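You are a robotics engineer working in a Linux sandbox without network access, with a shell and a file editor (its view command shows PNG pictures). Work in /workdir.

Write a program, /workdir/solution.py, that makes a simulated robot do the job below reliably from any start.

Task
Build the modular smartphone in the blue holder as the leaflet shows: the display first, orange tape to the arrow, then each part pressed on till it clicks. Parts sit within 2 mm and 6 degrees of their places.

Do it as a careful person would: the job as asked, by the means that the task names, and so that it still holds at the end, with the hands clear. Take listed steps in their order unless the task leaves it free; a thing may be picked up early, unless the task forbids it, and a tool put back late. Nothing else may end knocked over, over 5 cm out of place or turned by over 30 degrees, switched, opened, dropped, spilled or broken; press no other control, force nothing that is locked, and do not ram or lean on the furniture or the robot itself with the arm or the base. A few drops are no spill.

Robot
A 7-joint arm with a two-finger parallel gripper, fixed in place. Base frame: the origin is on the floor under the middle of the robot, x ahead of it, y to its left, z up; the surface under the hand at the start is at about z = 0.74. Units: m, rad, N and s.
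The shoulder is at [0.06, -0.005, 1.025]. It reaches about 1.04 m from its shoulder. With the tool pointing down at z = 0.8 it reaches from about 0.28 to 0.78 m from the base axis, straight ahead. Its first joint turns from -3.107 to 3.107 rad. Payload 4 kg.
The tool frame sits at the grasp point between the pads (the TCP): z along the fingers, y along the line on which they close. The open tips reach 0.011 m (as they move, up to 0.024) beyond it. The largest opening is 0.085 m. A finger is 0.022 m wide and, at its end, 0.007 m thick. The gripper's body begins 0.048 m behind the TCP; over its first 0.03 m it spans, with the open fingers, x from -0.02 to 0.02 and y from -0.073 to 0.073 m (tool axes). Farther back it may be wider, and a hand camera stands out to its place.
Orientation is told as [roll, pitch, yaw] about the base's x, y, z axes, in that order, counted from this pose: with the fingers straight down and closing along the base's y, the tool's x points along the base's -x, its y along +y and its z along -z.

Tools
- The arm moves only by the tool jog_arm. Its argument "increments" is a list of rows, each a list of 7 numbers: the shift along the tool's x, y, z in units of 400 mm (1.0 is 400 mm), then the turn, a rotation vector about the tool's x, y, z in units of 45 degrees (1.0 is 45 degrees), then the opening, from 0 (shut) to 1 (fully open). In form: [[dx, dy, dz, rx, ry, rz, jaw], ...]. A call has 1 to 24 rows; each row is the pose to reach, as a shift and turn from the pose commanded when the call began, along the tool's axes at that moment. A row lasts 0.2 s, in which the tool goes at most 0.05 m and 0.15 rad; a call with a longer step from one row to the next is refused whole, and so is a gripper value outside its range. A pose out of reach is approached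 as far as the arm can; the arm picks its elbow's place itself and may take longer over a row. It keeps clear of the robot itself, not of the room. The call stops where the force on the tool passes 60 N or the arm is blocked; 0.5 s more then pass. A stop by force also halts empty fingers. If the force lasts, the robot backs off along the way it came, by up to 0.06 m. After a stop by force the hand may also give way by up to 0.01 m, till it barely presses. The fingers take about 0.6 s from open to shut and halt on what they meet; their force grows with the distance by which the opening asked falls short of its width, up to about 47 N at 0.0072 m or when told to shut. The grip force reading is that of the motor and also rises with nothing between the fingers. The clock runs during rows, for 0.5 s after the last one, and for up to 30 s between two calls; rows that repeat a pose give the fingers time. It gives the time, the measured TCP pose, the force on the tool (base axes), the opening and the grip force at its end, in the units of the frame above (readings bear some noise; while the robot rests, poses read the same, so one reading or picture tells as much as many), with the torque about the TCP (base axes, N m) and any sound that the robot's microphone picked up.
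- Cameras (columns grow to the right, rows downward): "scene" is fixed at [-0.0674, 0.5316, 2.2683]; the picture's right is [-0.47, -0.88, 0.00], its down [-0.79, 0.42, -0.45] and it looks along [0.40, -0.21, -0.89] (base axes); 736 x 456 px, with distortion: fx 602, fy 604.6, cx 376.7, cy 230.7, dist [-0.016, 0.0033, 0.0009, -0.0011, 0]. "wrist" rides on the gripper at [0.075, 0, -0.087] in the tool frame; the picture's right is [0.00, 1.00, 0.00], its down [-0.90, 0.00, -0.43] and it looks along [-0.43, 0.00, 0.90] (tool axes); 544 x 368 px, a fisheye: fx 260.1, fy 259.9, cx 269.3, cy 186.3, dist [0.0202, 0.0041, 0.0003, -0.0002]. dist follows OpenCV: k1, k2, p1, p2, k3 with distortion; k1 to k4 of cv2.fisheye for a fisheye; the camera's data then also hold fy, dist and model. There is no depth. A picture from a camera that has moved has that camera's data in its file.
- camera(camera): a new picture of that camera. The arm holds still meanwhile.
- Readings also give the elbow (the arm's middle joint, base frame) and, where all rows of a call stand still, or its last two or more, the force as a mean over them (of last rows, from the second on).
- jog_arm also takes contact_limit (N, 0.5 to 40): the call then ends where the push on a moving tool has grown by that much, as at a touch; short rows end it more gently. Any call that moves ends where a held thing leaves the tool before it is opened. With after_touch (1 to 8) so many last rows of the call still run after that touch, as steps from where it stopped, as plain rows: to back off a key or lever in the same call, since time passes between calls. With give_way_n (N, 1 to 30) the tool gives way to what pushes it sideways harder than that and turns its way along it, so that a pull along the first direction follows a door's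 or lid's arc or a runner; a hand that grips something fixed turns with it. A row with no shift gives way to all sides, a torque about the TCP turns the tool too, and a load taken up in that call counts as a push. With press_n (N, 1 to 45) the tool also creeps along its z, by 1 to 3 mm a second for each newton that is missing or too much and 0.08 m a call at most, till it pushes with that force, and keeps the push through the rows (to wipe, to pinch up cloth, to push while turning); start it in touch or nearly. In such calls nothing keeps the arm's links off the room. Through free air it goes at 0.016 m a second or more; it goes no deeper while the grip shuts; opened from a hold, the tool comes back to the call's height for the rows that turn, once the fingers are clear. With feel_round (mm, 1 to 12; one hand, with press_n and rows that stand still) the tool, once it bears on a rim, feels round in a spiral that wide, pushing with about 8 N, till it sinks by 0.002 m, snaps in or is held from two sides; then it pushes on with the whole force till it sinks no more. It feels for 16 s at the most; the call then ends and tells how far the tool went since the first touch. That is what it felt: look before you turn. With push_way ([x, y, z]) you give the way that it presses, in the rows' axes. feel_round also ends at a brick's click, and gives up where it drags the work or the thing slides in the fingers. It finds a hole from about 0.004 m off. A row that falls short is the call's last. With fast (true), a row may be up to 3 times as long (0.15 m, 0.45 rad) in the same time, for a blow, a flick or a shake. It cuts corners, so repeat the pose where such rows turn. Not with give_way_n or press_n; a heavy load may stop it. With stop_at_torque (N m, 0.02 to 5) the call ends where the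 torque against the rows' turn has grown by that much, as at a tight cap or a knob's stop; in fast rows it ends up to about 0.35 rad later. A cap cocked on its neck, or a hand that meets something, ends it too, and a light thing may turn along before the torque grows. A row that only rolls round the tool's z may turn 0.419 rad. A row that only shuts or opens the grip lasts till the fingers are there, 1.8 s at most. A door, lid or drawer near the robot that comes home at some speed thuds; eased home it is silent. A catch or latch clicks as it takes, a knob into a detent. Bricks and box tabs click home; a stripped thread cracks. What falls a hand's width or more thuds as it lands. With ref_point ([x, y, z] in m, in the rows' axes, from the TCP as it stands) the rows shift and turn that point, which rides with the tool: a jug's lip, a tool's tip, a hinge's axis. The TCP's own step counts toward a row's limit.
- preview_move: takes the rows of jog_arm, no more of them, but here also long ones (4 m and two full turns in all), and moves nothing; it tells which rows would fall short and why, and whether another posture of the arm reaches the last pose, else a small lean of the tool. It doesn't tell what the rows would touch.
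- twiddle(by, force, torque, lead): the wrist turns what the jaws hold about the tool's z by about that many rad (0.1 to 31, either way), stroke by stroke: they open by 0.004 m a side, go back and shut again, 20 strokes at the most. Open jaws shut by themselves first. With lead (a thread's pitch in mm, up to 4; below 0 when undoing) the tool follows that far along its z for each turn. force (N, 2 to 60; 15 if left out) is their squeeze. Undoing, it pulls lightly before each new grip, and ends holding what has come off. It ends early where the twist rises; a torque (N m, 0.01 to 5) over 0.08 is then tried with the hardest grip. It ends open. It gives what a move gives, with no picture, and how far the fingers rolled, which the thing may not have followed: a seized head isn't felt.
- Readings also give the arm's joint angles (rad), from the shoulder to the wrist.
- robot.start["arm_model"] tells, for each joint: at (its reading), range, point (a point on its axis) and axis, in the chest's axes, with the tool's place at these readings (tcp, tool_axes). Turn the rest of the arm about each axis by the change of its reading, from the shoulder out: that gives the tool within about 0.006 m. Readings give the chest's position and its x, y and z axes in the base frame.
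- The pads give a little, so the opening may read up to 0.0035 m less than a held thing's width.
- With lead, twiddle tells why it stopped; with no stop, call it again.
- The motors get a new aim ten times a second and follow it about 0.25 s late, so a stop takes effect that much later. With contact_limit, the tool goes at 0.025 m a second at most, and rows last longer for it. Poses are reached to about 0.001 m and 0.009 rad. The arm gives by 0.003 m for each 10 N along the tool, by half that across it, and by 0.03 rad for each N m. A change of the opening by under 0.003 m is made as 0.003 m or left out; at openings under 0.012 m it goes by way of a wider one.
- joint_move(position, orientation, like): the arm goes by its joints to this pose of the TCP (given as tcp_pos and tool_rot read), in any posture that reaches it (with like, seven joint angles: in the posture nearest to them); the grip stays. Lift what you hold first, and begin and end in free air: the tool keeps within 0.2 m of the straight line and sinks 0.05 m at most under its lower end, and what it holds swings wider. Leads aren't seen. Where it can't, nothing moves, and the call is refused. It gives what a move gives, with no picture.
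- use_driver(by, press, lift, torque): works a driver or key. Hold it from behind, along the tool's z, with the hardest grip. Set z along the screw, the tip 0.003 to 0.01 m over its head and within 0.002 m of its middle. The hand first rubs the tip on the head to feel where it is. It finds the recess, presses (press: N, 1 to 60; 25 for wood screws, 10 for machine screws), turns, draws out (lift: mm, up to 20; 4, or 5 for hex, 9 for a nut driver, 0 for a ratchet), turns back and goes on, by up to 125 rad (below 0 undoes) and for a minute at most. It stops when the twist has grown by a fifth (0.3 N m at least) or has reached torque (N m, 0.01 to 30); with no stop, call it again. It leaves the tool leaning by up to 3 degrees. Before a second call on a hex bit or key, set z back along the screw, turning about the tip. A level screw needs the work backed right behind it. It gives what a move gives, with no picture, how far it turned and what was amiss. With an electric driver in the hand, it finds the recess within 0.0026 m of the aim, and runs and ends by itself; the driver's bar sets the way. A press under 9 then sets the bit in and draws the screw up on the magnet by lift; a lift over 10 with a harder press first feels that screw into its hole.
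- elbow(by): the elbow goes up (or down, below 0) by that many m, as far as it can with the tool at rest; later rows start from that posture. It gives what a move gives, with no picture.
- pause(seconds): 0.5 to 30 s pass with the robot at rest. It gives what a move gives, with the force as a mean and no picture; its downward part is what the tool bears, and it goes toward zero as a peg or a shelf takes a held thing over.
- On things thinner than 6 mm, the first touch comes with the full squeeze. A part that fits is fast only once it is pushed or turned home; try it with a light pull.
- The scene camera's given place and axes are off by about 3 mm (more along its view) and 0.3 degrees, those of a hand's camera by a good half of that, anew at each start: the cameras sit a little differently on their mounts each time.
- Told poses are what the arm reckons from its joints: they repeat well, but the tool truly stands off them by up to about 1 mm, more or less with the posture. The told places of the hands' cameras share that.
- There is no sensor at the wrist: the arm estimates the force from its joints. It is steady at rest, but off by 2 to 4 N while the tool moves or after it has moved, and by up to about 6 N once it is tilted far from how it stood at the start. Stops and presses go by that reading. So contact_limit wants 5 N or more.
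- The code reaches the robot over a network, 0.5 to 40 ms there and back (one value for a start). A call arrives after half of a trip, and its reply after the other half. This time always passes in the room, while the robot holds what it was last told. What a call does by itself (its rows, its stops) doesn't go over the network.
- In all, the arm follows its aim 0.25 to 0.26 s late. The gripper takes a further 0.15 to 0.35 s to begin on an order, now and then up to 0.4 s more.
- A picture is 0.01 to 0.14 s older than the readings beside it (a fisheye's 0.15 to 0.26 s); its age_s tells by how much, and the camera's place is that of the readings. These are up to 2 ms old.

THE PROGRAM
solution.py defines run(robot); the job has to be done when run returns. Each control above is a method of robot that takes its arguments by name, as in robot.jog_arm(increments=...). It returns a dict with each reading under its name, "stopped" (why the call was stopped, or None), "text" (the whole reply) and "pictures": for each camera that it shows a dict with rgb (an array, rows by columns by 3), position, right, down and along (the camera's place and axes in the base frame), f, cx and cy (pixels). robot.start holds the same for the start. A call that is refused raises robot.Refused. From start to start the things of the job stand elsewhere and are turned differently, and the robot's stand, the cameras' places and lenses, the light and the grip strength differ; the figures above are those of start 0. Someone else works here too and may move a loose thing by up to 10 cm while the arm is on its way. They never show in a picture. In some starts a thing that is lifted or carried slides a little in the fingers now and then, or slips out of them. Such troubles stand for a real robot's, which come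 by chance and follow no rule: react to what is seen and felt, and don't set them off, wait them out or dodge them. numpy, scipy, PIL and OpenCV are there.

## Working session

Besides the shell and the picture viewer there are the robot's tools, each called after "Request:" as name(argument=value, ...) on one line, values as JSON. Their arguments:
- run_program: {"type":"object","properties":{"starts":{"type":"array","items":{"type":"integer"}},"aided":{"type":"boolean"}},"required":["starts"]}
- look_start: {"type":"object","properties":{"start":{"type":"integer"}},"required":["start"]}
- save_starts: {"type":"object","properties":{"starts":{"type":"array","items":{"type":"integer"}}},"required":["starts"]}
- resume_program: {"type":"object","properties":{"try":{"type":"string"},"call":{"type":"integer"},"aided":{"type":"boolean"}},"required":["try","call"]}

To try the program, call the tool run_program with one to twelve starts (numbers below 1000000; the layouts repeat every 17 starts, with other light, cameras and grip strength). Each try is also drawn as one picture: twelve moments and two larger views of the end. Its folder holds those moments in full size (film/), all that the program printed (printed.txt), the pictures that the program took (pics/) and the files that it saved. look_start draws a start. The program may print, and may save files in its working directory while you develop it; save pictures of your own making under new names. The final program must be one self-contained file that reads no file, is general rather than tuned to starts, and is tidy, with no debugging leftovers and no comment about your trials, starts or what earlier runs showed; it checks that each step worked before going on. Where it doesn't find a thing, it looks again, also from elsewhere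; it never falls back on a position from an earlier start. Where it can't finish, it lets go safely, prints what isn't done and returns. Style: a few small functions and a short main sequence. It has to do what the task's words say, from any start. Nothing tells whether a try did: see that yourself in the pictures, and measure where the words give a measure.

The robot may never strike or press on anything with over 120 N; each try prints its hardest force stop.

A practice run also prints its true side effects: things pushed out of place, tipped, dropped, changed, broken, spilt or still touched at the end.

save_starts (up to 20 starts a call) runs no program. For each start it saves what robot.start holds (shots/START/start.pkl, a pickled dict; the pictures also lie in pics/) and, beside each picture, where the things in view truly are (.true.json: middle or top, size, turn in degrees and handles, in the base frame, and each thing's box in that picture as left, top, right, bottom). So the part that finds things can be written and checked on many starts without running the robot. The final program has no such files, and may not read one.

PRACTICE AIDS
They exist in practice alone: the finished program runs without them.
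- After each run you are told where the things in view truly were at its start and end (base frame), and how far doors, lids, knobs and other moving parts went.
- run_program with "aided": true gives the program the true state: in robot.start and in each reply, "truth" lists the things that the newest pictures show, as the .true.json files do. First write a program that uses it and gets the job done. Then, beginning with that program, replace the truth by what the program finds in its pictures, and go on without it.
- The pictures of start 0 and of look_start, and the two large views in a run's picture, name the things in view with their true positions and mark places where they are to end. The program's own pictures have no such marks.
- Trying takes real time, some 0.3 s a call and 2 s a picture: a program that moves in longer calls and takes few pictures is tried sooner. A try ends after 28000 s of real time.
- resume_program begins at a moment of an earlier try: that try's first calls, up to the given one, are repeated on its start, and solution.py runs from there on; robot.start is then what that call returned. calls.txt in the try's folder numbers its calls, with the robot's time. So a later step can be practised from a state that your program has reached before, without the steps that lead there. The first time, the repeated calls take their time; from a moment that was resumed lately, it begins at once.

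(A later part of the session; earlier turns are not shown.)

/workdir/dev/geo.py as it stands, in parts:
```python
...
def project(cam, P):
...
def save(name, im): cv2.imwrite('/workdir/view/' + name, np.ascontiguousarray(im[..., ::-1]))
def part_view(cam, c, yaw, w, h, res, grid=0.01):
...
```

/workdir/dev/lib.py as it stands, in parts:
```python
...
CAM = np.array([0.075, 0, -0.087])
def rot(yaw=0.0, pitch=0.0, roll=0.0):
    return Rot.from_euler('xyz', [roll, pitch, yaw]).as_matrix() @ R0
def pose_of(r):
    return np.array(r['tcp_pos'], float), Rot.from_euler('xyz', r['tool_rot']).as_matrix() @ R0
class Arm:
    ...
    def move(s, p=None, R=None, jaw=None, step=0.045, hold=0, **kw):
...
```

View /workdir/view/a.png

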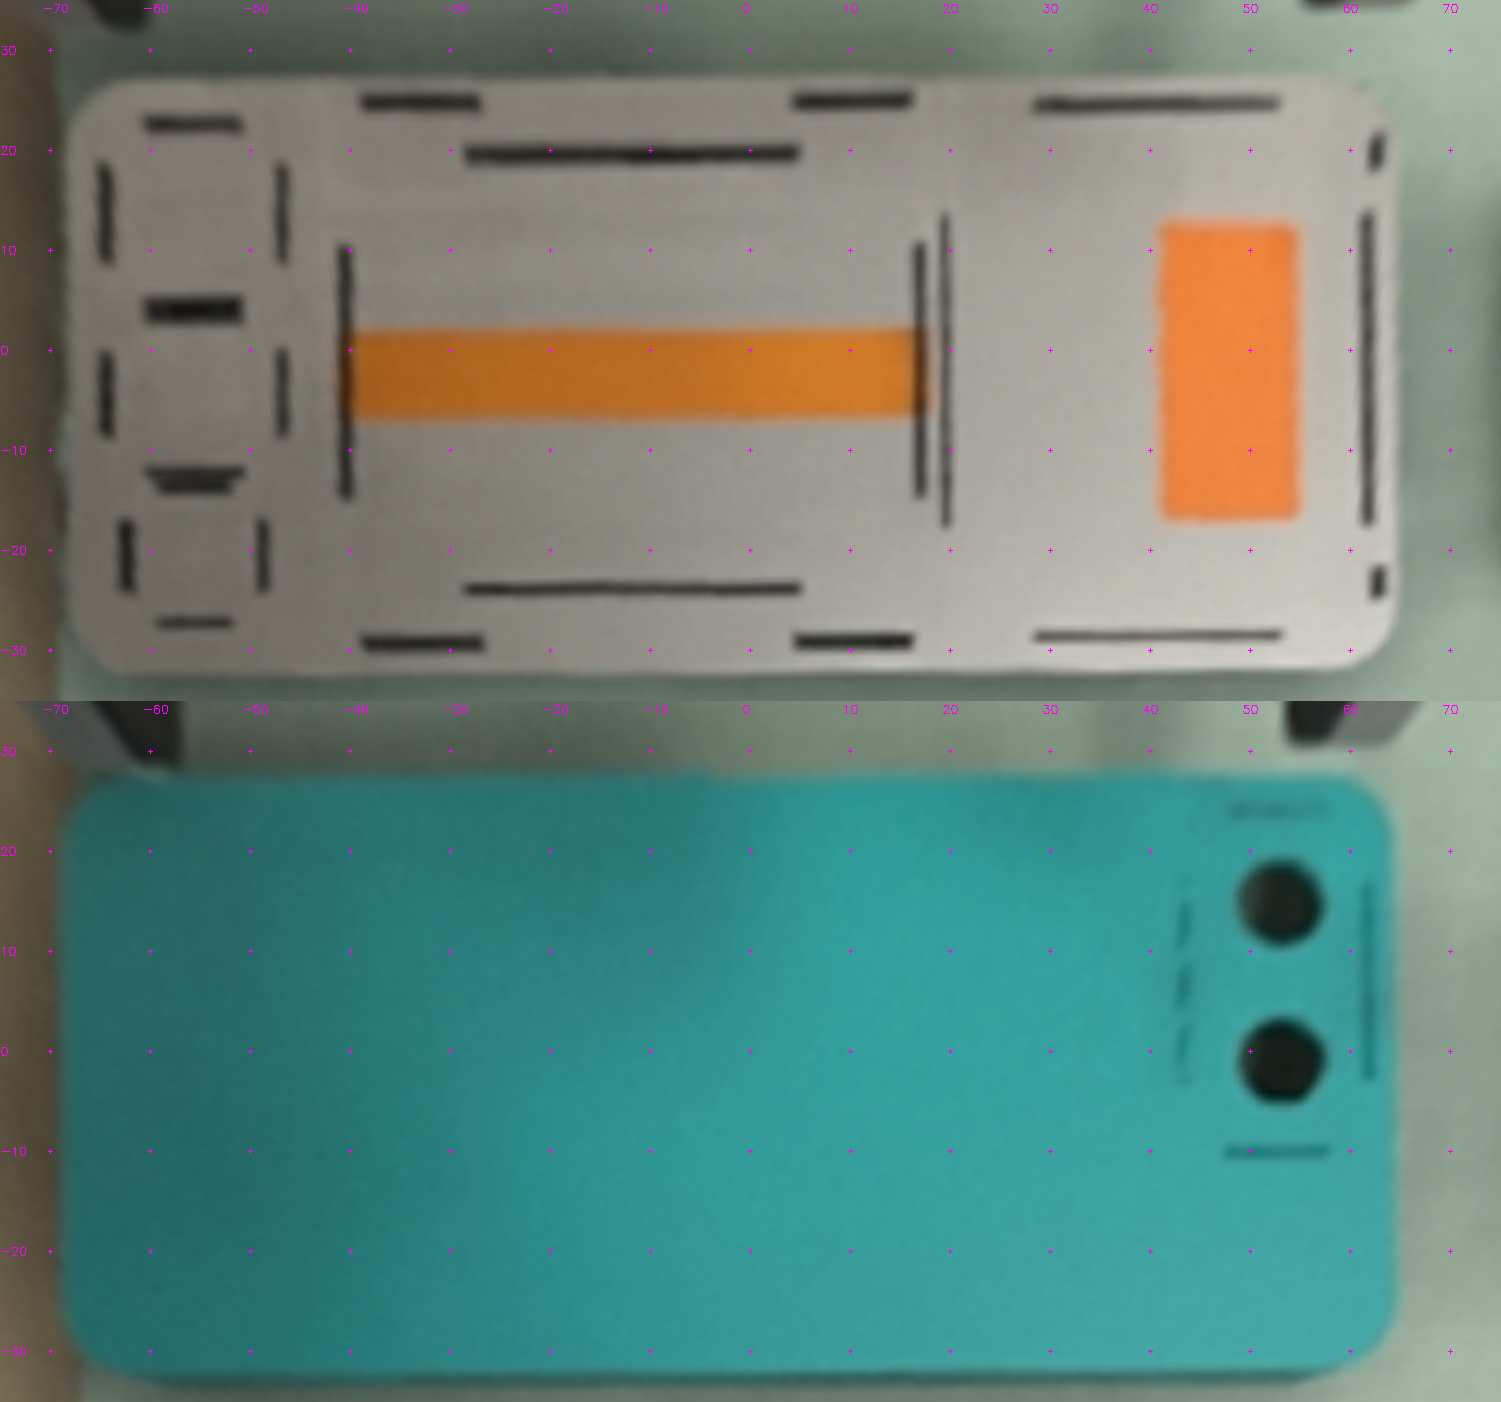

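View /workdir/view/b.png

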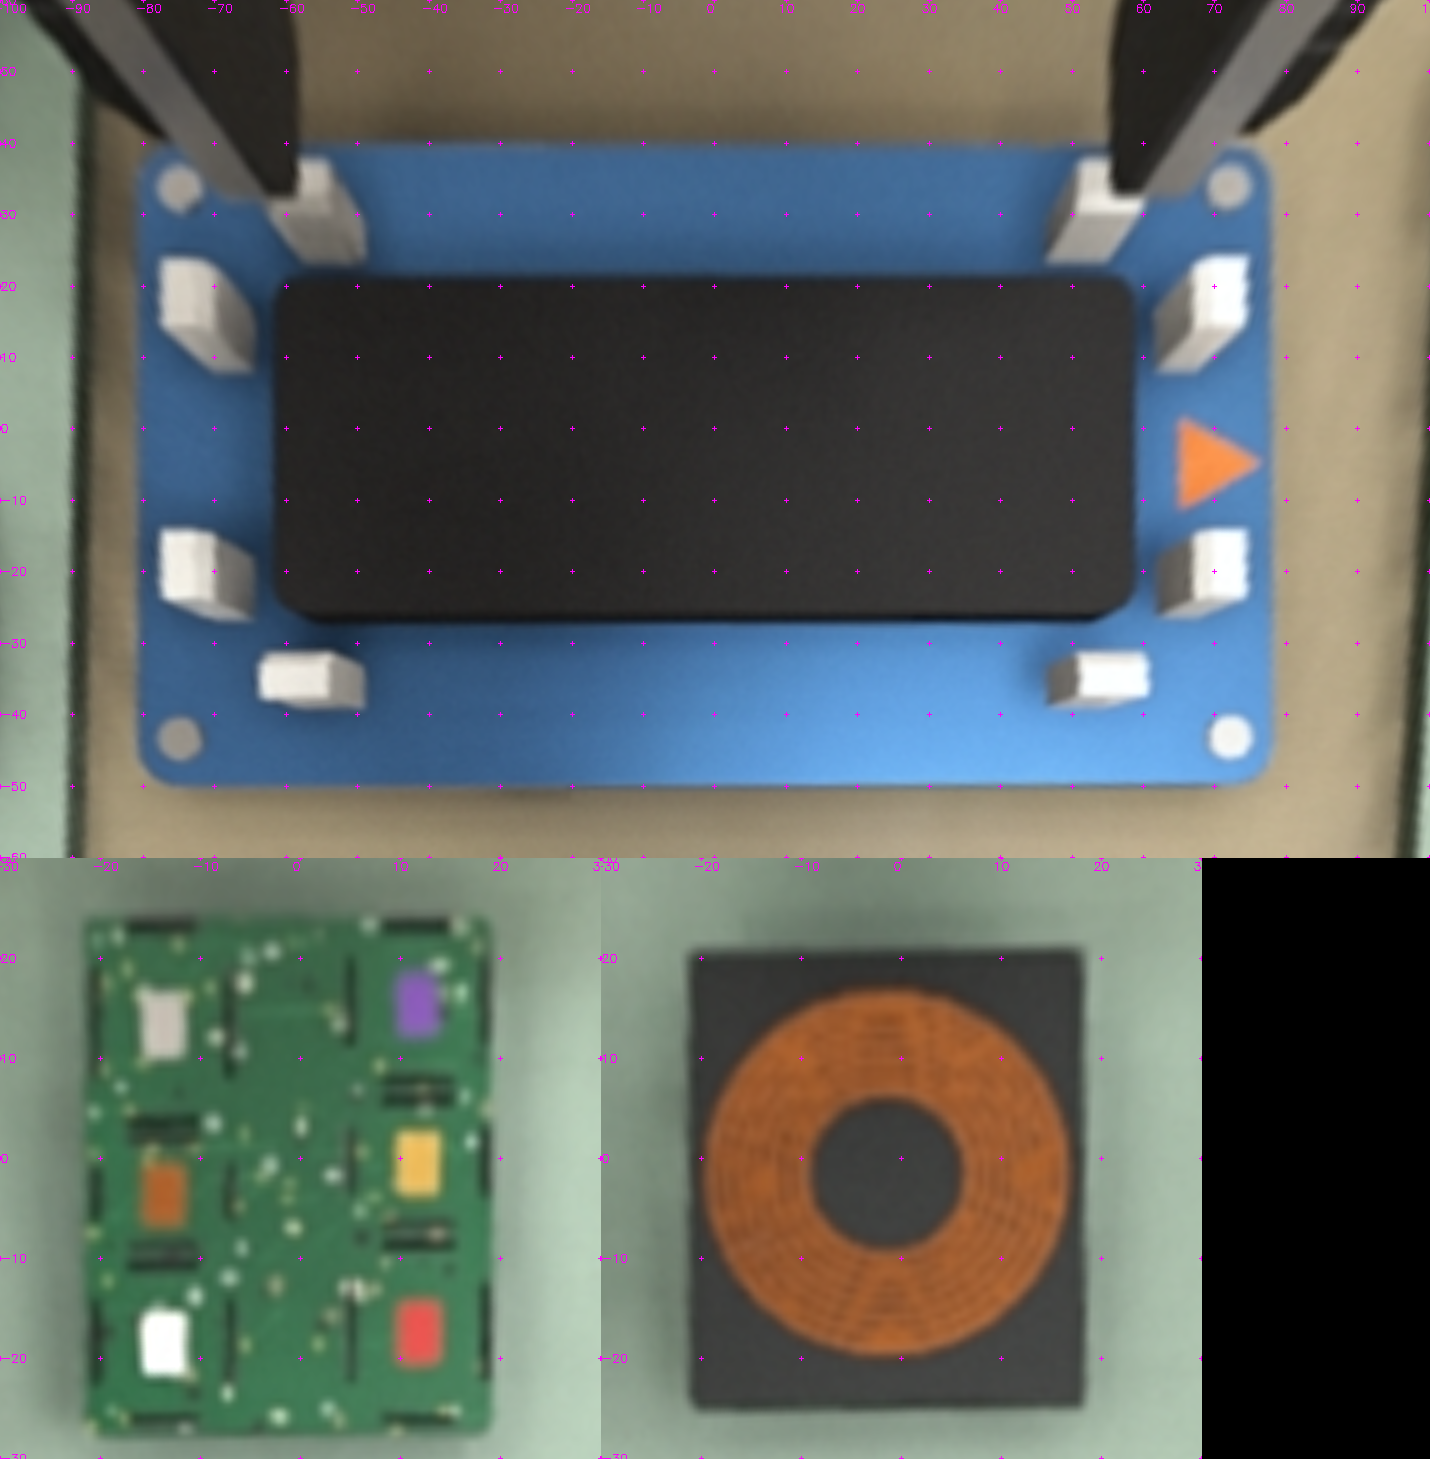

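```bash
cd /workdir; cat > dev/explore2.py <<'EOF'
def run(robot):
    a = Arm(robot); shots = []
    def snap(tag):
        r = robot.camera(camera='wrist')
        shots.append((tag, r['pictures']['wrist'], r.get('truth'), a.last['tcp_pos'], a.last['tool_rot'], a.last['gripper_width']))
        print(tag, a.last['tcp_pos'], a.last['tool_rot'], a.last['gripper_width'], a.last['joint angles'])
    r = robot.joint_move(position=[0.5, 0.05, 0.95], orientation=[0, 0, np.pi], like=[0.1, 0.4, 0, 1.6, 0, 1.1, 0])
    print(r['text']); a.last = r; a.p, a.R = pose_of(r)
    snap('over')
    H = np.array([0.53, 0.047, 0.756])
    def look(T, yaw, tilt, d, tag):
        R = rot(yaw, tilt)
        al = R @ np.array([-0.43, 0, 0.903])
        p = np.array(T) - al * d - R @ CAM
        a.move(p, R, hold=2); snap(tag)
    for yaw, tilt, d in [(180, 0, 0.17), (180, 0.3, 0.17), (270, 0.3, 0.17), (270, 0, 0.17), (270, 0, 0.25), (180, -0.45, 0.18), (90, 0, 0.17), (90, 0, 0.25), (90, -0.45, 0.18), (180, 0, 0.25)]:
        look(H, np.radians(yaw), tilt, d, 'holder')
    a.move([0.44, 0.05, 0.82], rot(np.pi))
    for j in (1.0, 0.7, 0.45, 0.2, 0.0):
        a.move(jaw=j, hold=5); snap('fingers')
    for j, tip in ((0.0, 0.0242), (0.2, 0.0244), (0.7, 0.019), (1.0, 0.011)):
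        a.move([0.44, 0.05, 0.74 + tip + 0.006], jaw=j, hold=5)
        print('before', a.last['tcp_pos'], a.last['wrist_force'], a.last['gripper_width'])
        z = a.p[2]
        for dz in (0.004, 0.001, 0.001, 0.001, 0.001, 0.001, 0.001):
            r = a.move(a.p - [0, 0, dz], hold=3)
            print('  cmd', round(a.p[2] - tip, 4), r['tcp_pos'], round(r['tcp_pos'][2] - tip, 4), r['wrist_force'], r['ft_torque'], r['gripper_width'])
        a.move([0.44, 0.05, 0.79])
    a.move([0.44, 0.05, 0.84], jaw=1.0)
    for T, yaw in [([0.546, -0.252, 0.754], 90), ([0.552, -0.174, 0.754], 90), ([0.516, -0.142, 0.747], 90), ([0.43, -0.192, 0.754], 90), ([0.379, -0.137, 0.755], 90), ([0.379, -0.137, 0.755], 180), ([0.412, 0.183, 0.753], 180), ([0.509, 0.295, 0.754], 180), ([0.509, 0.295, 0.754], 90), ([0.602, 0.18, 0.754], 90), ([0.507, 0.181, 0.755], 90), ([0.604, 0.294, 0.755], 90)]:
        a.move(a.p + [0, 0, 0.03])
        look(T, np.radians(yaw), -0.6, 0.17, 'side')
    pickle.dump(shots, open('shots.pkl', 'wb'))
    a.move(a.p + [0, 0, 0.05])
EOF
cat dev/lib.py dev/explore2.py > solution.py
python3 -c "
import sys; sys.path.insert(0,'dev')
from lib import *
for tilt,d in [(0,.17),(.3,.17),(-.45,.18),(-.6,.17)]:
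    R=rot(np.pi,tilt); al=R@np.array([-0.43,0,0.903]); p=-al*d-R@CAM; print(tilt,p,p+R@CAM,p+R@[0,0,0.024])
"
```

```text
0 [-1.90000000e-03  2.32682892e-19  6.65100000e-02] [ 7.3100000e-02 -8.9521681e-18  1.5351000e-01] [-1.90000000e-03  2.32682892e-19  4.25100000e-02]
0.3 [-2.14701883e-02  2.62933973e-18  6.29779415e-02] [ 2.44697904e-02 -2.99668505e-18  1.68256232e-01] [-1.43777033e-02  1.76076083e-18  4.00498658e-02]
-0.45 [ 3.50183695e-02 -4.28851341e-18  6.69758568e-02] [ 1.40393904e-01 -1.71932945e-17  1.12692340e-01] [ 2.45791967e-02 -3.01008345e-18  4.53651264e-02]
-0.6 [ 3.59862332e-02 -4.40704253e-18  5.59658924e-02] [ 1.47010300e-01 -1.80035693e-17  8.54219054e-02] [ 2.24348139e-02 -2.74747230e-18  3.61578377e-02]
```

Request:
run_program(starts=[15])

```text
start 15: the program ran to its end; ended at 127 s after 107 calls; force stops 0; side effects: none; picture: runs/005_start15/film.png
truly, at the start (base frame, m): display module middle [0.414, 0.297, 0.753], turned -91.0 degrees; core frame middle [0.509, 0.295, 0.754], turned -91.0 degrees; speaker module middle [0.382, -0.085, 0.755], turned -94.0 degrees; charging port module middle [0.379, -0.137, 0.755], turned -94.0 degrees; vibration motor middle [0.375, -0.188, 0.755], turned -94.0 degrees; module bracket middle [0.546, -0.252, 0.754], turned -94.0 degrees; logic board middle [0.412, 0.183, 0.753], turned -91.0 degrees; processor shield middle [0.372, -0.24, 0.754], turned -94.0 degrees; radio shield middle [0.437, -0.088, 0.754], turned -94.0 degrees; sim holder middle [0.434, -0.14, 0.754], turned -94.0 degrees; wide camera middle [0.43, -0.192, 0.754], turned -94.0 degrees; zoom camera middle [0.427, -0.244, 0.754], turned -94.0 degrees; earpiece module middle [0.492, -0.092,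 0.754], turned -94.0 degrees; slim battery middle [0.507, 0.181, 0.755], turned -91.0 degrees; charging coil middle [0.602, 0.18, 0.754], turned -91.0 degrees; teal back shell middle [0.604, 0.294, 0.755], turned -91.0 degrees
truly, at the end (base frame, m): display module middle [0.414, 0.297, 0.753], turned -91.0 degrees; core frame middle [0.509, 0.295, 0.754], turned -91.0 degrees; speaker module middle [0.382, -0.085, 0.755], turned -94.0 degrees; charging port module middle [0.379, -0.137, 0.755], turned -94.0 degrees; logic board middle [0.412, 0.183, 0.753], turned -91.0 degrees; sim holder middle [0.434, -0.14, 0.754], turned -94.0 degrees; earpiece module middle [0.492, -0.092, 0.754], turned -94.0 degrees; slim battery middle [0.507, 0.181, 0.755], turned -91.0 degrees; charging coil middle [0.602, 0.18, 0.754], turned -91.0 degrees; teal back shell middle [0.604, 0.294, 0.755], turned -91.0 degrees; lens ring middle [0.638, 0.014, 0.742], turned 115.0 degrees; lens ring middle [0.516, -0.142, 0.747], turned 4.0 degrees; housing parts board middle [0.508, 0.255, 0.749], turned -91.0 degrees; teal thumb cap middle [0.54, 0.445, 0.751], turned -90.0 degrees; pink game button middle [0.485, 0.445, 0.753], turned -90.0 degrees; small menu button middle [0.54, 0.494, 0.753], turned -90.0 degrees
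.7406 [-1.7, 2.4, 2.7] [-0.28, -0.26, 0.16] 0.06
  cmd 0.74 [0.4403, 0.0508, 0.7591] 0.7401 [-1.7, 2.4, 3.8] [-0.21, -0.31, 0.2] 0.06
  cmd 0.739 [0.4403, 0.0509, 0.7591] 0.7401 [-1.9, 2.7, 5.1] [-0.28, -0.28, 0.19] 0.06
  cmd 0.738 [0.4401, 0.0504, 0.7588] 0.7398 [-2.6, 2.3, 7.5] [-0.29, -0.28, 0.18] 0.06
  cmd 0.737 [0.4401, 0.0504, 0.7587] 0.7397 [-3.0, 2.4, 10.2] [-0.3, -0.24, 0.16] 0.06
  cmd 0.736 [0.4401, 0.0503, 0.7587] 0.7397 [-3.7, 2.0, 12.3] [-0.24, -0.25, 0.16] 0.0604
before [0.4395, 0.0504, 0.7568] [-1.7, 2.8, 2.0] 0.0852
  cmd 0.742 [0.44, 0.0503, 0.7523] 0.7413 [-0.7, 2.1, 3.3] [-0.27, -0.06, 0.07] 0.0852
  cmd 0.741 [0.4398, 0.0505, 0.7513] 0.7403 [-1.1, 2.6, 3.5] [-0.45, -0.12, 0.15] 0.0852
  cmd 0.74 [0.44, 0.0506, 0.7508] 0.7398 [-0.9, 2.8, 4.6] [-0.45, -0.21, 0.11] 0.0852
  cmd 0.739 [0.4404, 0.0505, 0.7507] 0.7397 [-1.2, 2.7, 5.8] [-0.5, -0.19, 0.1] 0.0852
  cmd 0.738 [0.4404, 0.0502, 0.7505] 0.7395 [-1.7, 2.4, 8.0] [-0.53, -0.23, 0.1] 0.0856
  cmd 0.737 [0.4404, 0.0502, 0.7505] 0.7395 [-2.3, 3.0, 10.8] [-0.54, -0.2, 0.09] 0.0856
  cmd 0.736 [0.4404, 0.0502, 0.7505] 0.7395 [-2.9, 2.7, 12.8] [-0.52, -0.21, 0.1] 0.0856
side [0.5473, -0.288, 0.8081] [0.0, -0.606, 1.573] 0.0852 [-0.742, 1.162, 0.063, 0.831, -0.475, 1.606, -0.695]
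side [0.553, -0.2091, 0.8091] [0.0, -0.606, 1.574] 0.0852 [-0.648, 1.044, 0.042, 1.112, -0.501, 1.422, -0.707]
side [0.5169, -0.1769, 0.8023] [0.0, -0.606, 1.574] 0.0852 [-0.656, 0.956, 0.007, 1.347, -0.494, 1.279, -0.654]
side [0.4311, -0.2284, 0.8084] [0.0, -0.606, 1.572] 0.0852 [-0.806, 0.897, 0.042, 1.47, -0.442, 1.285, -0.49]
side [0.3798, -0.1736, 0.8095] [0.0, -0.605, 1.574] 0.0852 [-0.812, 0.782, 0.033, 1.761, -0.461, 1.124, -0.415]
side [0.4162, -0.1372, 0.8099] [-0.007, -0.598, -3.129] 0.0852 [-0.349, 0.902, -0.164, 1.466, 0.248, 1.384, 0.096]
side [0.447, 0.1834, 0.8089] [-0.007, -0.598, -3.131] 0.0852 [0.175, 0.993, -0.276, 1.278, 0.01, 1.452, -0.389]
side [0.5441, 0.2958, 0.8104] [-0.007, -0.598, -3.131] 0.0852 [0.382, 1.368, -0.25, 0.361, -0.033, 1.955, -0.496]
side [0.5081, 0.2591, 0.8103] [-0.001, -0.599, 1.576] 0.0852 [-0.023, 0.787, -0.312, 1.813, -0.73, 0.569, -1.133]
side [0.6018, 0.1443, 0.8098] [0.002, -0.605, 1.574] 0.0852 [-0.169, 0.899, -0.188, 1.487, -0.6, 0.895, -1.107]
side [0.5068, 0.1451, 0.8108] [0.0, -0.606, 1.574] 0.0852 [-0.26, 0.771, -0.281, 1.843, -0.668, 0.7, -0.963]
side [0.6035, 0.2586, 0.811] [0.002, -0.606, 1.572] 0.0852 [0.035, 0.909, -0.202, 1.457, -0.637, 0.796, -1.264]
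```

```bash
cd /workdir; cat $(ls -d runs/* | tail -1)/printed.txt | cut -c1-200
```

```text
time_s: 7.4
tcp_pos: [0.4998, 0.0501, 0.9503]
tool_rot: [0.004, 0.0, 3.138]
wrist_force: [-0.8, -0.9, 0.5]
ft_torque: [0.28, -0.27, 0.02]
gripper_width: 0.0852
grasp_force: 0.1
joint angles: [0.164, 0.407, 0.072, 1.665, -0.028, 1.07, -0.087]
elbow: [0.2258, 0.022, 1.4109]
chest position: [-0.0001, -0.0001, 1.0248]
chest axes: [[1.0, 0.0, 0.0], [0.0, 1.0, 0.0], [0.0, 0.0, 1.0]]
over [0.4998, 0.0501, 0.9503] [0.004, 0.0, 3.138] 0.0852 [0.164, 0.407, 0.072, 1.665, -0.028, 1.07, -0.087]
holder [0.5282, 0.047, 0.8226] [-0.002, 0.0, -3.136] 0.0852 [0.133, 0.648, 0.054, 1.735, -0.051, 0.761, -0.047]
holder [0.5085, 0.0473, 0.819] [-0.003, 0.298, -3.138] 0.0852 [0.18, 0.517, 0.077, 2.122, -0.037, 0.206, -0.08]
holder [0.5304, 0.0256, 0.8185] [0.004, 0.301, -1.566] 0.0852 [-0.627, 0.86, -0.806, 1.714, 0.393, 0.798, 1.319]
holder [0.5304, 0.0459, 0.8227] [-0.002, 0.002, -1.566] 0.0852 [-0.284, 0.747, -0.602, 1.709, 0.532, 0.855, 1.023]
holder [0.5301, 0.0801, 0.8947] [0.0, 0.004, -1.566] 0.0852 [-0.246, 0.649, -0.663, 1.614, 0.443, 1.035, 1.028]
holder [0.5651, 0.0479, 0.8224] [0.0, -0.448, -3.136] 0.0852 [-0.002, 1.04, -0.185, 1.004, 0.106, 1.557, -0.15]
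holder [0.5302, 0.0494, 0.8219] [-0.002, -0.003, 1.576] 0.0852 [0.241, 0.654, 0.216, 1.735, -0.194, 0.77, -1.496]
holder [0.5301, 0.0146, 0.8946] [-0.002, -0.005, 1.576] 0.0852 [0.19, 0.538, 0.248, 1.665, -0.159, 0.956, -1.45]
holder [0.5305, 0.0123, 0.8219] [-0.002, -0.457, 1.576] 0.0852 [-0.271, 0.733, -0.016, 1.696, -0.553, 0.916, -0.922]
holder [0.563, 0.0473, 0.8949] [-0.005, 0.0, -3.136] 0.0852 [-0.024, 0.616, -0.183, 1.52, 0.117, 1.016, -0.182]
fingers [0.4399, 0.05, 0.8198] [-0.005, -0.002, -3.136] 0.0852 [0.002, 0.527, -0.166, 2.028, 0.138, 0.595, -0.255]
fingers [0.4399, 0.05, 0.8198] [-0.005, -0.002, -3.136] 0.0592 [0.002, 0.527, -0.166, 2.028, 0.138, 0.595, -0.255]
fingers [0.4399, 0.05, 0.8198] [-0.005, -0.002, -3.136] 0.0384 [0.002, 0.527, -0.166, 2.028, 0.138, 0.595, -0.255]
fingers [0.4399, 0.05, 0.8198] [-0.005, -0.002, -3.136] 0.0172 [0.002, 0.527, -0.166, 2.028, 0.138, 0.595, -0.255]
fingers [0.4399, 0.05, 0.8198] [-0.005, -0.002, -3.136] 0.0 [0.002, 0.527, -0.166, 2.028, 0.138, 0.595, -0.255]
before [0.4398, 0.0505, 0.77] [-1.7, 0.4, 2.5] 0.0
  cmd 0.742 [0.44, 0.0504, 0.7657] 0.7415 [-2.5, 0.9, 2.2] [-0.06, -0.37, 0.02] 0.0
  cmd 0.741 [0.4401, 0.0503, 0.7649] 0.7407 [-2.0, 0.4, 2.9] [0.1, -0.27, 0.06] 0.0
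  cmd 0.74 [0.44, 0.0503, 0.764] 0.7398 [-1.7, 0.0, 3.2] [0.08, -0.21, 0.19] 0.0
  cmd 0.739 [0.4401, 0.0503, 0.7639] 0.7397 [-2.0, 0.1, 5.5] [0.04, -0.19, 0.22] 0.0
  cmd 0.738 [0.4401, 0.0503, 0.7639] 0.7397 [-2.5, 0.2, 7.9] [0.01, -0.17, 0.22] 0.0
  cmd 0.737 [0.4401, 0.0503, 0.7639] 0.7397 [-3.2, -0.1, 10.3] [0.03, -0.17, 0.21] 0.0
  cmd 0.736 [0.4401, 0.0503, 0.7639] 0.7397 [-3.5, -0.2, 12.8] [0.04, -0.15, 0.21] 0.0
before [0.4398, 0.05, 0.7702] [-0.8, 2.8, 0.6] 0.0168
  cmd 0.742 [0.4402, 0.0504, 0.7659] 0.7415 [-1.5, 4.2, 1.8] [-0.56, -0.19, 0.15] 0.0168
  cmd 0.741 [0.4403, 0.0503, 0.7651] 0.7407 [-1.5, 3.8, 1.7] [-0.55, -0.12, 0.26] 0.0168
  cmd 0.74 [0.4401, 0.0501, 0.7644] 0.74 [-1.0, 3.0, 3.0] [-0.37, -0.12, 0.24] 0.0168
  cmd 0.739 [0.4401, 0.0502, 0.7644] 0.74 [-1.3, 2.7, 5.2] [-0.35, -0.09, 0.22] 0.0168
  cmd 0.738 [0.4401, 0.0502, 0.7644] 0.74 [-1.8, 3.0, 7.4] [-0.42, -0.08, 0.22] 0.0168
  cmd 0.737 [0.4401, 0.0502, 0.7643] 0.7399 [-2.3, 3.2, 9.7] [-0.48, -0.06, 0.23] 0.0168
  cmd 0.736 [0.4401, 0.0503, 0.7643] 0.7399 [-2.8, 2.8, 12.3] [-0.45, -0.03, 0.22] 0.0168
before [0.4398, 0.0508, 0.7643] [-1.1, 1.1, 2.0] 0.06
  cmd 0.742 [0.44, 0.0507, 0.7605] 0.7415 [-2.2, 2.4, 2.2] [-0.26, -0.31, 0.18] 0.06
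  cmd 0.741 [0.4401, 0.0507, 0.7596] 0.7406 [-1.7, 2.4, 2.7] [-0.28, -0.26, 0.16] 0.06
  cmd 0.74 [0.4403, 0.0508, 0.7591] 0.7401 [-1.7, 2.4, 3.8] [-0.21, -0.31, 0.2] 0.06
  cmd 0.739 [0.4403, 0.0509, 0.7591] 0.7401 [-1.9, 2.7, 5.1] [-0.28, -0.28, 0.19] 0.06
  cmd 0.738 [0.4401, 0.0504, 0.7588] 0.7398 [-2.6, 2.3, 7.5] [-0.29, -0.28, 0.18] 0.06
  cmd 0.737 [0.4401, 0.0504, 0.7587] 0.7397 [-3.0, 2.4, 10.2] [-0.3, -0.24, 0.16] 0.06
  cmd 0.736 [0.4401, 0.0503, 0.7587] 0.7397 [-3.7, 2.0, 12.3] [-0.24, -0.25, 0.16] 0.0604
before [0.4395, 0.0504, 0.7568] [-1.7, 2.8, 2.0] 0.0852
  cmd 0.742 [0.44, 0.0503, 0.7523] 0.7413 [-0.7, 2.1, 3.3] [-0.27, -0.06, 0.07] 0.0852
  cmd 0.741 [0.4398, 0.0505, 0.7513] 0.7403 [-1.1, 2.6, 3.5] [-0.45, -0.12, 0.15] 0.0852
  cmd 0.74 [0.44, 0.0506, 0.7508] 0.7398 [-0.9, 2.8, 4.6] [-0.45, -0.21, 0.11] 0.0852
  cmd 0.739 [0.4404, 0.0505, 0.7507] 0.7397 [-1.2, 2.7, 5.8] [-0.5, -0.19, 0.1] 0.0852
  cmd 0.738 [0.4404, 0.0502, 0.7505] 0.7395 [-1.7, 2.4, 8.0] [-0.53, -0.23, 0.1] 0.0856
  cmd 0.737 [0.4404, 0.0502, 0.7505] 0.7395 [-2.3, 3.0, 10.8] [-0.54, -0.2, 0.09] 0.0856
  cmd 0.736 [0.4404, 0.0502, 0.7505] 0.7395 [-2.9, 2.7, 12.8] [-0.52, -0.21, 0.1] 0.0856
side [0.5473, -0.288, 0.8081] [0.0, -0.606, 1.573] 0.0852 [-0.742, 1.162, 0.063, 0.831, -0.475, 1.606, -0.695]
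side [0.553, -0.2091, 0.8091] [0.0, -0.606, 1.574] 0.0852 [-0.648, 1.044, 0.042, 1.112, -0.501, 1.422, -0.707]
side [0.5169, -0.1769, 0.8023] [0.0, -0.606, 1.574] 0.0852 [-0.656, 0.956, 0.007, 1.347, -0.494, 1.279, -0.654]
side [0.4311, -0.2284, 0.8084] [0.0, -0.606, 1.572] 0.0852 [-0.806, 0.897, 0.042, 1.47, -0.442, 1.285, -0.49]
side [0.3798, -0.1736, 0.8095] [0.0, -0.605, 1.574] 0.0852 [-0.812, 0.782, 0.033, 1.761, -0.461, 1.124, -0.415]
side [0.4162, -0.1372, 0.8099] [-0.007, -0.598, -3.129] 0.0852 [-0.349, 0.902, -0.164, 1.466, 0.248, 1.384, 0.096]
side [0.447, 0.1834, 0.8089] [-0.007, -0.598, -3.131] 0.0852 [0.175, 0.993, -0.276, 1.278, 0.01, 1.452, -0.389]
side [0.5441, 0.2958, 0.8104] [-0.007, -0.598, -3.131] 0.0852 [0.382, 1.368, -0.25, 0.361, -0.033, 1.955, -0.496]
side [0.5081, 0.2591, 0.8103] [-0.001, -0.599, 1.576] 0.0852 [-0.023, 0.787, -0.312, 1.813, -0.73, 0.569, -1.133]
side [0.6018, 0.1443, 0.8098] [0.002, -0.605, 1.574] 0.0852 [-0.169, 0.899, -0.188, 1.487, -0.6, 0.895, -1.107]
side [0.5068, 0.1451, 0.8108] [0.0, -0.606, 1.574] 0.0852 [-0.26, 0.771, -0.281, 1.843, -0.668, 0.7, -0.963]
side [0.6035, 0.2586, 0.811] [0.002, -0.606, 1.572] 0.0852 [0.035, 0.909, -0.202, 1.457, -0.637, 0.796, -1.264]
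```

```bash
cd /workdir; python3 -c "
import sys; sys.path.insert(0,'dev')
from geo import *
S=pickle.load(open('runs/005_start15/shots.pkl','rb'))
T=[s for s in S if s[0]=='side']
def im(c,h=60,w=90,f=2.8): return cv2.resize(c['rgb'][::-1,::-1][181-h:181+h,274-w:274+w],None,fx=f,fy=f,interpolation=cv2.INTER_CUBIC)
q=[im(t[1],30,45,5.6) if i<6 else im(t[1]) for i,t in enumerate(T)]
save('a.png',np.vstack([np.hstack(q[i*3:i*3+3]) for i in range(4)]))
T=[s for s in S if s[0]=='holder']
q=[im(T[i][1],100,150,2.5) for i in (5,8)]+[im(s[1],100,150,2.5)[:, :] for s in S if s[0]=='fingers'][0::4]
save('b.png',np.vstack([np.hstack(q[i*2:i*2+2]) for i in range(2)]))
"
```

```text
(no output)
```

View /workdir/view/a.png

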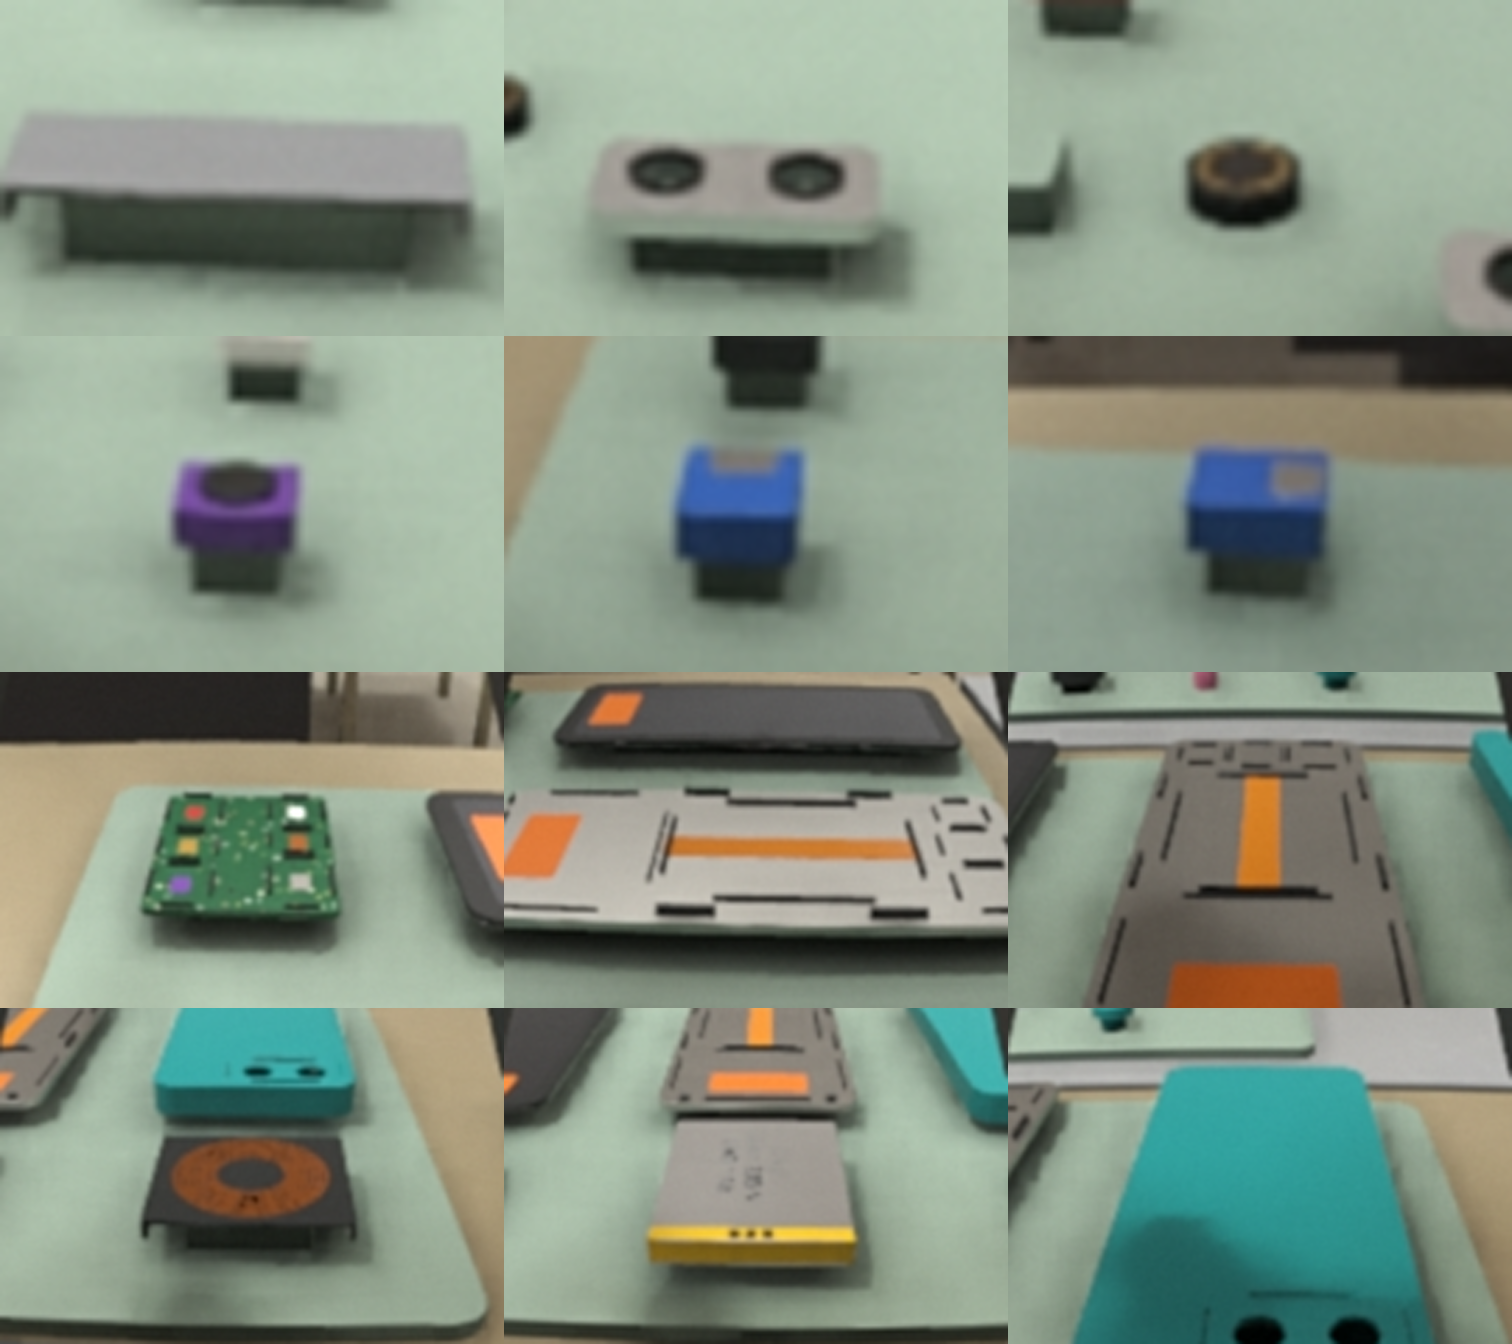

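View /workdir/view/b.png

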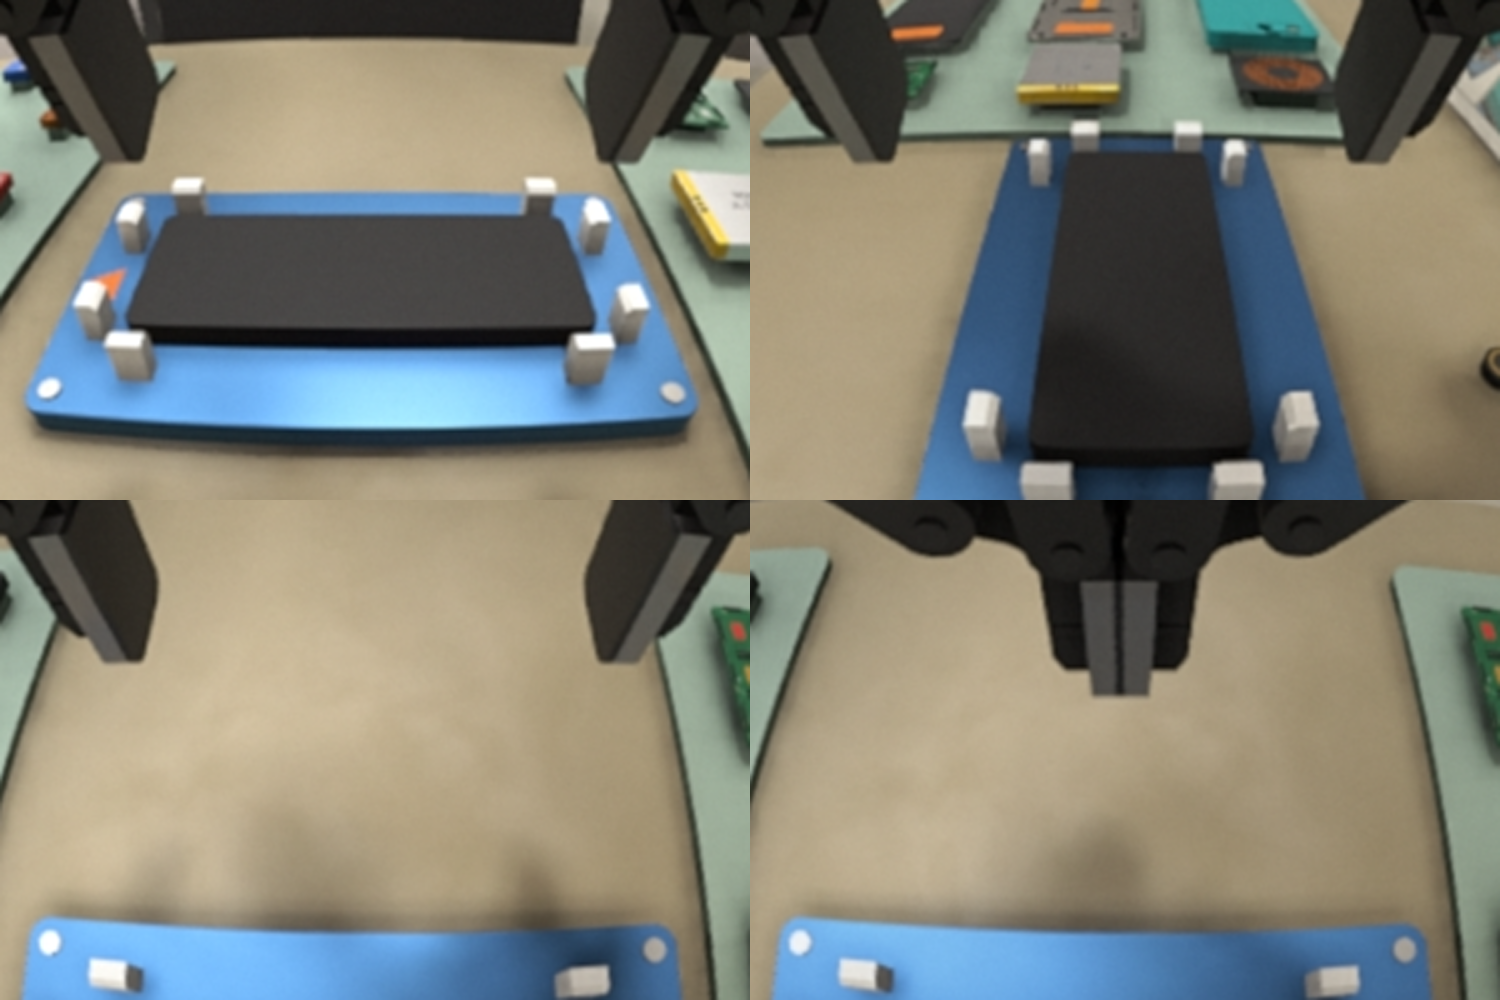

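```bash
cd /workdir; cat > dev/edge.py <<'EOF'
from geo import *
from scipy.spatial.transform import Rotation as Rot
from scipy.optimize import least_squares
from scipy.ndimage import map_coordinates
def rrect(a, b, r, ns=(12, 6, 3)):
    pts, nrm = [], []
    for k in range(4):
        c, s = [(1, 0), (0, 1), (-1, 0), (0, -1)][k]
        ha, hb = (a / 2, b / 2) if k % 2 == 0 else (b / 2, a / 2)
        n = ns[1] if k % 2 == 0 else ns[0]
        M = np.array([[c, -s], [s, c]])
        for t in (np.arange(n) + .5) / max(n, 1) * 2 - 1:
            pts.append(M @ [ha, t * (hb - r)]); nrm.append(M @ [1, 0])
        for t in (np.arange(ns[2]) + .5) / max(ns[2], 1) * np.pi / 2:
            d = np.array([np.cos(t), np.sin(t)])
            pts.append(M @ ([ha - r, hb - r] + r * d)); nrm.append(M @ d)
    return np.array(pts), np.array(nrm)
def ring(o, z, c=(0, 0), kind=0):
    p, n = o
    return np.c_[p + c, np.full(len(p), z), n, np.full(len(p), kind)]
def place(E, pose):
    c, s = np.cos(pose[3]), np.sin(pose[3]); M = np.array([[c, -s, 0], [s, c, 0], [0, 0, 1]])
    N = np.c_[E[:, 3:5], np.zeros(len(E))] @ M.T
    return E[:, :3] * 1e-3 @ M.T + pose[:3], N
def fixcam(cam, d):
    A = np.array([cam['right'], cam['down'], cam['along']]).T
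    u, _, vt = np.linalg.svd(A); A = u @ vt
    B = A @ Rot.from_rotvec(d[3:]).as_matrix()
    return dict(cam, position=cam['position'] + A @ d[:3], right=B[:, 0], down=B[:, 1], along=B[:, 2])
def find_edges(cam, P, N, reach, T=None):
    if T is None: T = np.cross([0, 0, 1], N)
    q = project(cam, P); t = project(cam, P + T * 1e-4) - q
    t /= np.linalg.norm(t, axis=1)[:, None]; n = np.c_[t[:, 1], -t[:, 0]]
    s = np.arange(-reach - 1, reach + 1.01, 0.25)
    img = cam['rgb'].astype(np.float32)
    prof = 0
    for o in (-0.7, 0, 0.7):
        m = (q[:, None] + t[:, None] * o + s[None, :, None] * n[:, None]).astype(np.float32)
        prof = prof + cv2.remap(img, m[..., 0], m[..., 1], cv2.INTER_CUBIC) / 3
    g = np.linalg.norm(prof[:, 6:] - prof[:, :-6], axis=2); s = s[3:-3]
    i = np.clip(g.argmax(1), 1, len(s) - 2); k = np.arange(len(q))
    a, b, c = g[k, i - 1], g[k, i], g[k, i + 1]
    off = s[i] + 0.25 * np.clip(0.5 * (a - c) / np.minimum(a - 2 * b + c, -1e-6), -1, 1)
    ok = (b >= a) & (b >= c) & (b > 10)
    return q + n * off[:, None], n, ok
EOF
cat > dev/fit_holder.py <<'EOF'
import sys; sys.path.insert(0,'dev')
from edge import *
S=pickle.load(open('runs/005_start15/shots.pkl','rb'))
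C=[s[1] for s in S if s[0]=='holder']
names='pa pb pr pz sx sy sd sz da db dr dz0 dz1'.split()
g0=np.array([170,96,6,8, 79,41,6.4,8.3, 122,48,5,8,15.5])
def model(g):
    pa,pb,pr,pz,sx,sy,sd,sz,da,db,dr,dz0,dz1=g
    E=[ring(rrect(pa,pb,pr,(20,10,2)),pz), ring(rrect(pa,pb,pr,(20,10,2)),0,kind=1), ring(rrect(da,db,dr,(20,8,2)),dz1,kind=2), ring(rrect(da,db,dr,(20,8,2)),dz0,kind=1)]
    for i in(-1,1):
        for j in(-1,1): E.append(ring(rrect(sd,sd,sd/2,(0,0,3)),sz,(i*sx,j*sy)))
    return np.vstack(E)
x=np.r_[0.5303,0.0465,0.74,-np.pi/2, np.zeros(6), g0]
sc=np.r_[1e-3,1e-3,1e-3,1e-2,[1e-3]*3,[1e-2]*3,np.ones(len(g0))]
for reach in (5,4,3,2,1.5,1.5):
    M=[]
    for c in C:
        cc=fixcam(c,x[4:10]); E=model(x[10:]); P,N=place(E,x[:4])
        facing=((cc['position']-P)*N).sum(1)>0
        q,n,ok=find_edges(cc,P,N,reach)
        ok&=np.where(E[:,5]==1,facing,np.where(E[:,5]==2,~facing,True))
        M.append((q,n,ok))
    def res(y):
        r=[]
        P,N=place(model(y[10:]),y[:4])
        for c,(q,n,ok) in zip(C,M): r.append(((project(fixcam(c,y[4:10]),P)-q)*n).sum(1)[ok])
        return np.r_[np.concatenate(r),(y[2]-0.74)*1e5]
    s=least_squares(res,x,x_scale=sc,loss='cauchy',f_scale=0.4); x=s.x
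    print(reach,np.median(abs(s.fun)).round(3),x[:4].round(4),(x[4:7]*1e3).round(2),np.degrees(x[7:10]).round(2),dict(zip(names,x[10:].round(2).tolist())))
pickle.dump(x,open('dev/x15.pkl','wb'))
for c,(q,n,ok) in zip(C,M):
    cc=fixcam(c,x[4:10])
    def res(y): return ((project(cc,place(model(x[10:]),y)[0])-q)*n).sum(1)[ok]
    s=least_squares(res,x[:4],x_scale=sc[:4],loss='cauchy',f_scale=0.4); print(((s.x-x[:4])*1e3).round(2),np.median(abs(s.fun)).round(3))
ims=[]
for z in (0.757,0.760,0.763,0.766):
    a=[part_view(fixcam(C[i],x[4:10]),[x[0],x[1],z],x[3],0.16,0.085,0.0002,0).astype(float) for i in (0,3,6,1)]
    ims.append((sum(a)/4).astype(np.uint8))
save('a.png',np.vstack([np.hstack(ims[:2]),np.hstack(ims[2:])]))
EOF
python3 dev/fit_holder.py
```

```text
5 1.038 [ 0.5327  0.0456  0.74   -1.5737] [-0.51 -2.95  2.71] [-0.68 -0.05  0.23] {'pa': 169.84, 'pb': 92.51, 'pr': 8.79, 'pz': 5.35, 'sx': 79.57, 'sy': 43.18, 'sd': 3.7, 'sz': 6.68, 'da': 123.93, 'db': 51.64, 'dr': 8.33, 'dz0': 9.06, 'dz1': 10.61}
4 0.301 [ 0.5346  0.0457  0.74   -1.5699] [-1.2   0.43  1.44] [-0.22  0.06 -0.01] {'pa': 169.01, 'pb': 95.1, 'pr': 12.25, 'pz': 7.76, 'sx': 77.72, 'sy': 40.96, 'sd': 5.74, 'sz': 8.83, 'da': 121.37, 'db': 47.74, 'dr': 5.33, 'dz0': 8.25, 'dz1': 15.43}
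3 0.228 [ 0.5347  0.0457  0.74   -1.5692] [-1.23  0.7   0.99] [-0.21  0.07 -0.04] {'pa': 169.08, 'pb': 95.4, 'pr': 8.95, 'pz': 8.04, 'sx': 77.7, 'sy': 40.83, 'sd': 6.22, 'sz': 9.23, 'da': 121.38, 'db': 47.6, 'dr': 4.49, 'dz0': 8.55, 'dz1': 15.82}
2 0.215 [ 0.5347  0.0457  0.74   -1.5695] [-1.23  0.63  1.  ] [-0.23  0.07 -0.02] {'pa': 169.11, 'pb': 95.39, 'pr': 7.25, 'pz': 8.02, 'sx': 77.7, 'sy': 40.83, 'sd': 6.24, 'sz': 9.22, 'da': 121.37, 'db': 47.58, 'dr': 4.38, 'dz0': 8.57, 'dz1': 15.86}
1.5 0.209 [ 0.5347  0.0456  0.74   -1.5701] [-1.2   0.71  0.8 ] [-0.22  0.06  0.02] {'pa': 169.23, 'pb': 95.48, 'pr': 6.59, 'pz': 8.08, 'sx': 77.76, 'sy': 40.86, 'sd': 6.24, 'sz': 9.28, 'da': 121.45, 'db': 47.61, 'dr': 4.43, 'dz0': 8.65, 'dz1': 15.93}
1.5 0.208 [ 0.5347  0.0456  0.74   -1.5701] [-1.2   0.69  0.88] [-0.22  0.06  0.01] {'pa': 169.19, 'pb': 95.45, 'pr': 6.53, 'pz': 8.07, 'sx': 77.73, 'sy': 40.84, 'sd': 6.24, 'sz': 9.27, 'da': 121.41, 'db': 47.6, 'dr': 4.42, 'dz0': 8.64, 'dz1': 15.91}
[-0.17  0.09 -0.09  0.65] 0.161
[0.69 0.25 0.36 0.62] 0.154
[-0.12  0.01  0.11 -0.59] 0.152
[0.13 0.03 0.2  0.26] 0.143
[-0.14 -0.3  -0.13 -0.97] 0.127
[ 0.06 -0.09  0.03  1.32] 0.139
[-0.    0.2   0.14  0.63] 0.151
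[-0.09 -0.21 -0.01  0.33] 0.155
[-0.01  0.13 -0.29 -0.09] 0.15
[ 0.06 -0.11 -0.05 -1.13] 0.16
```

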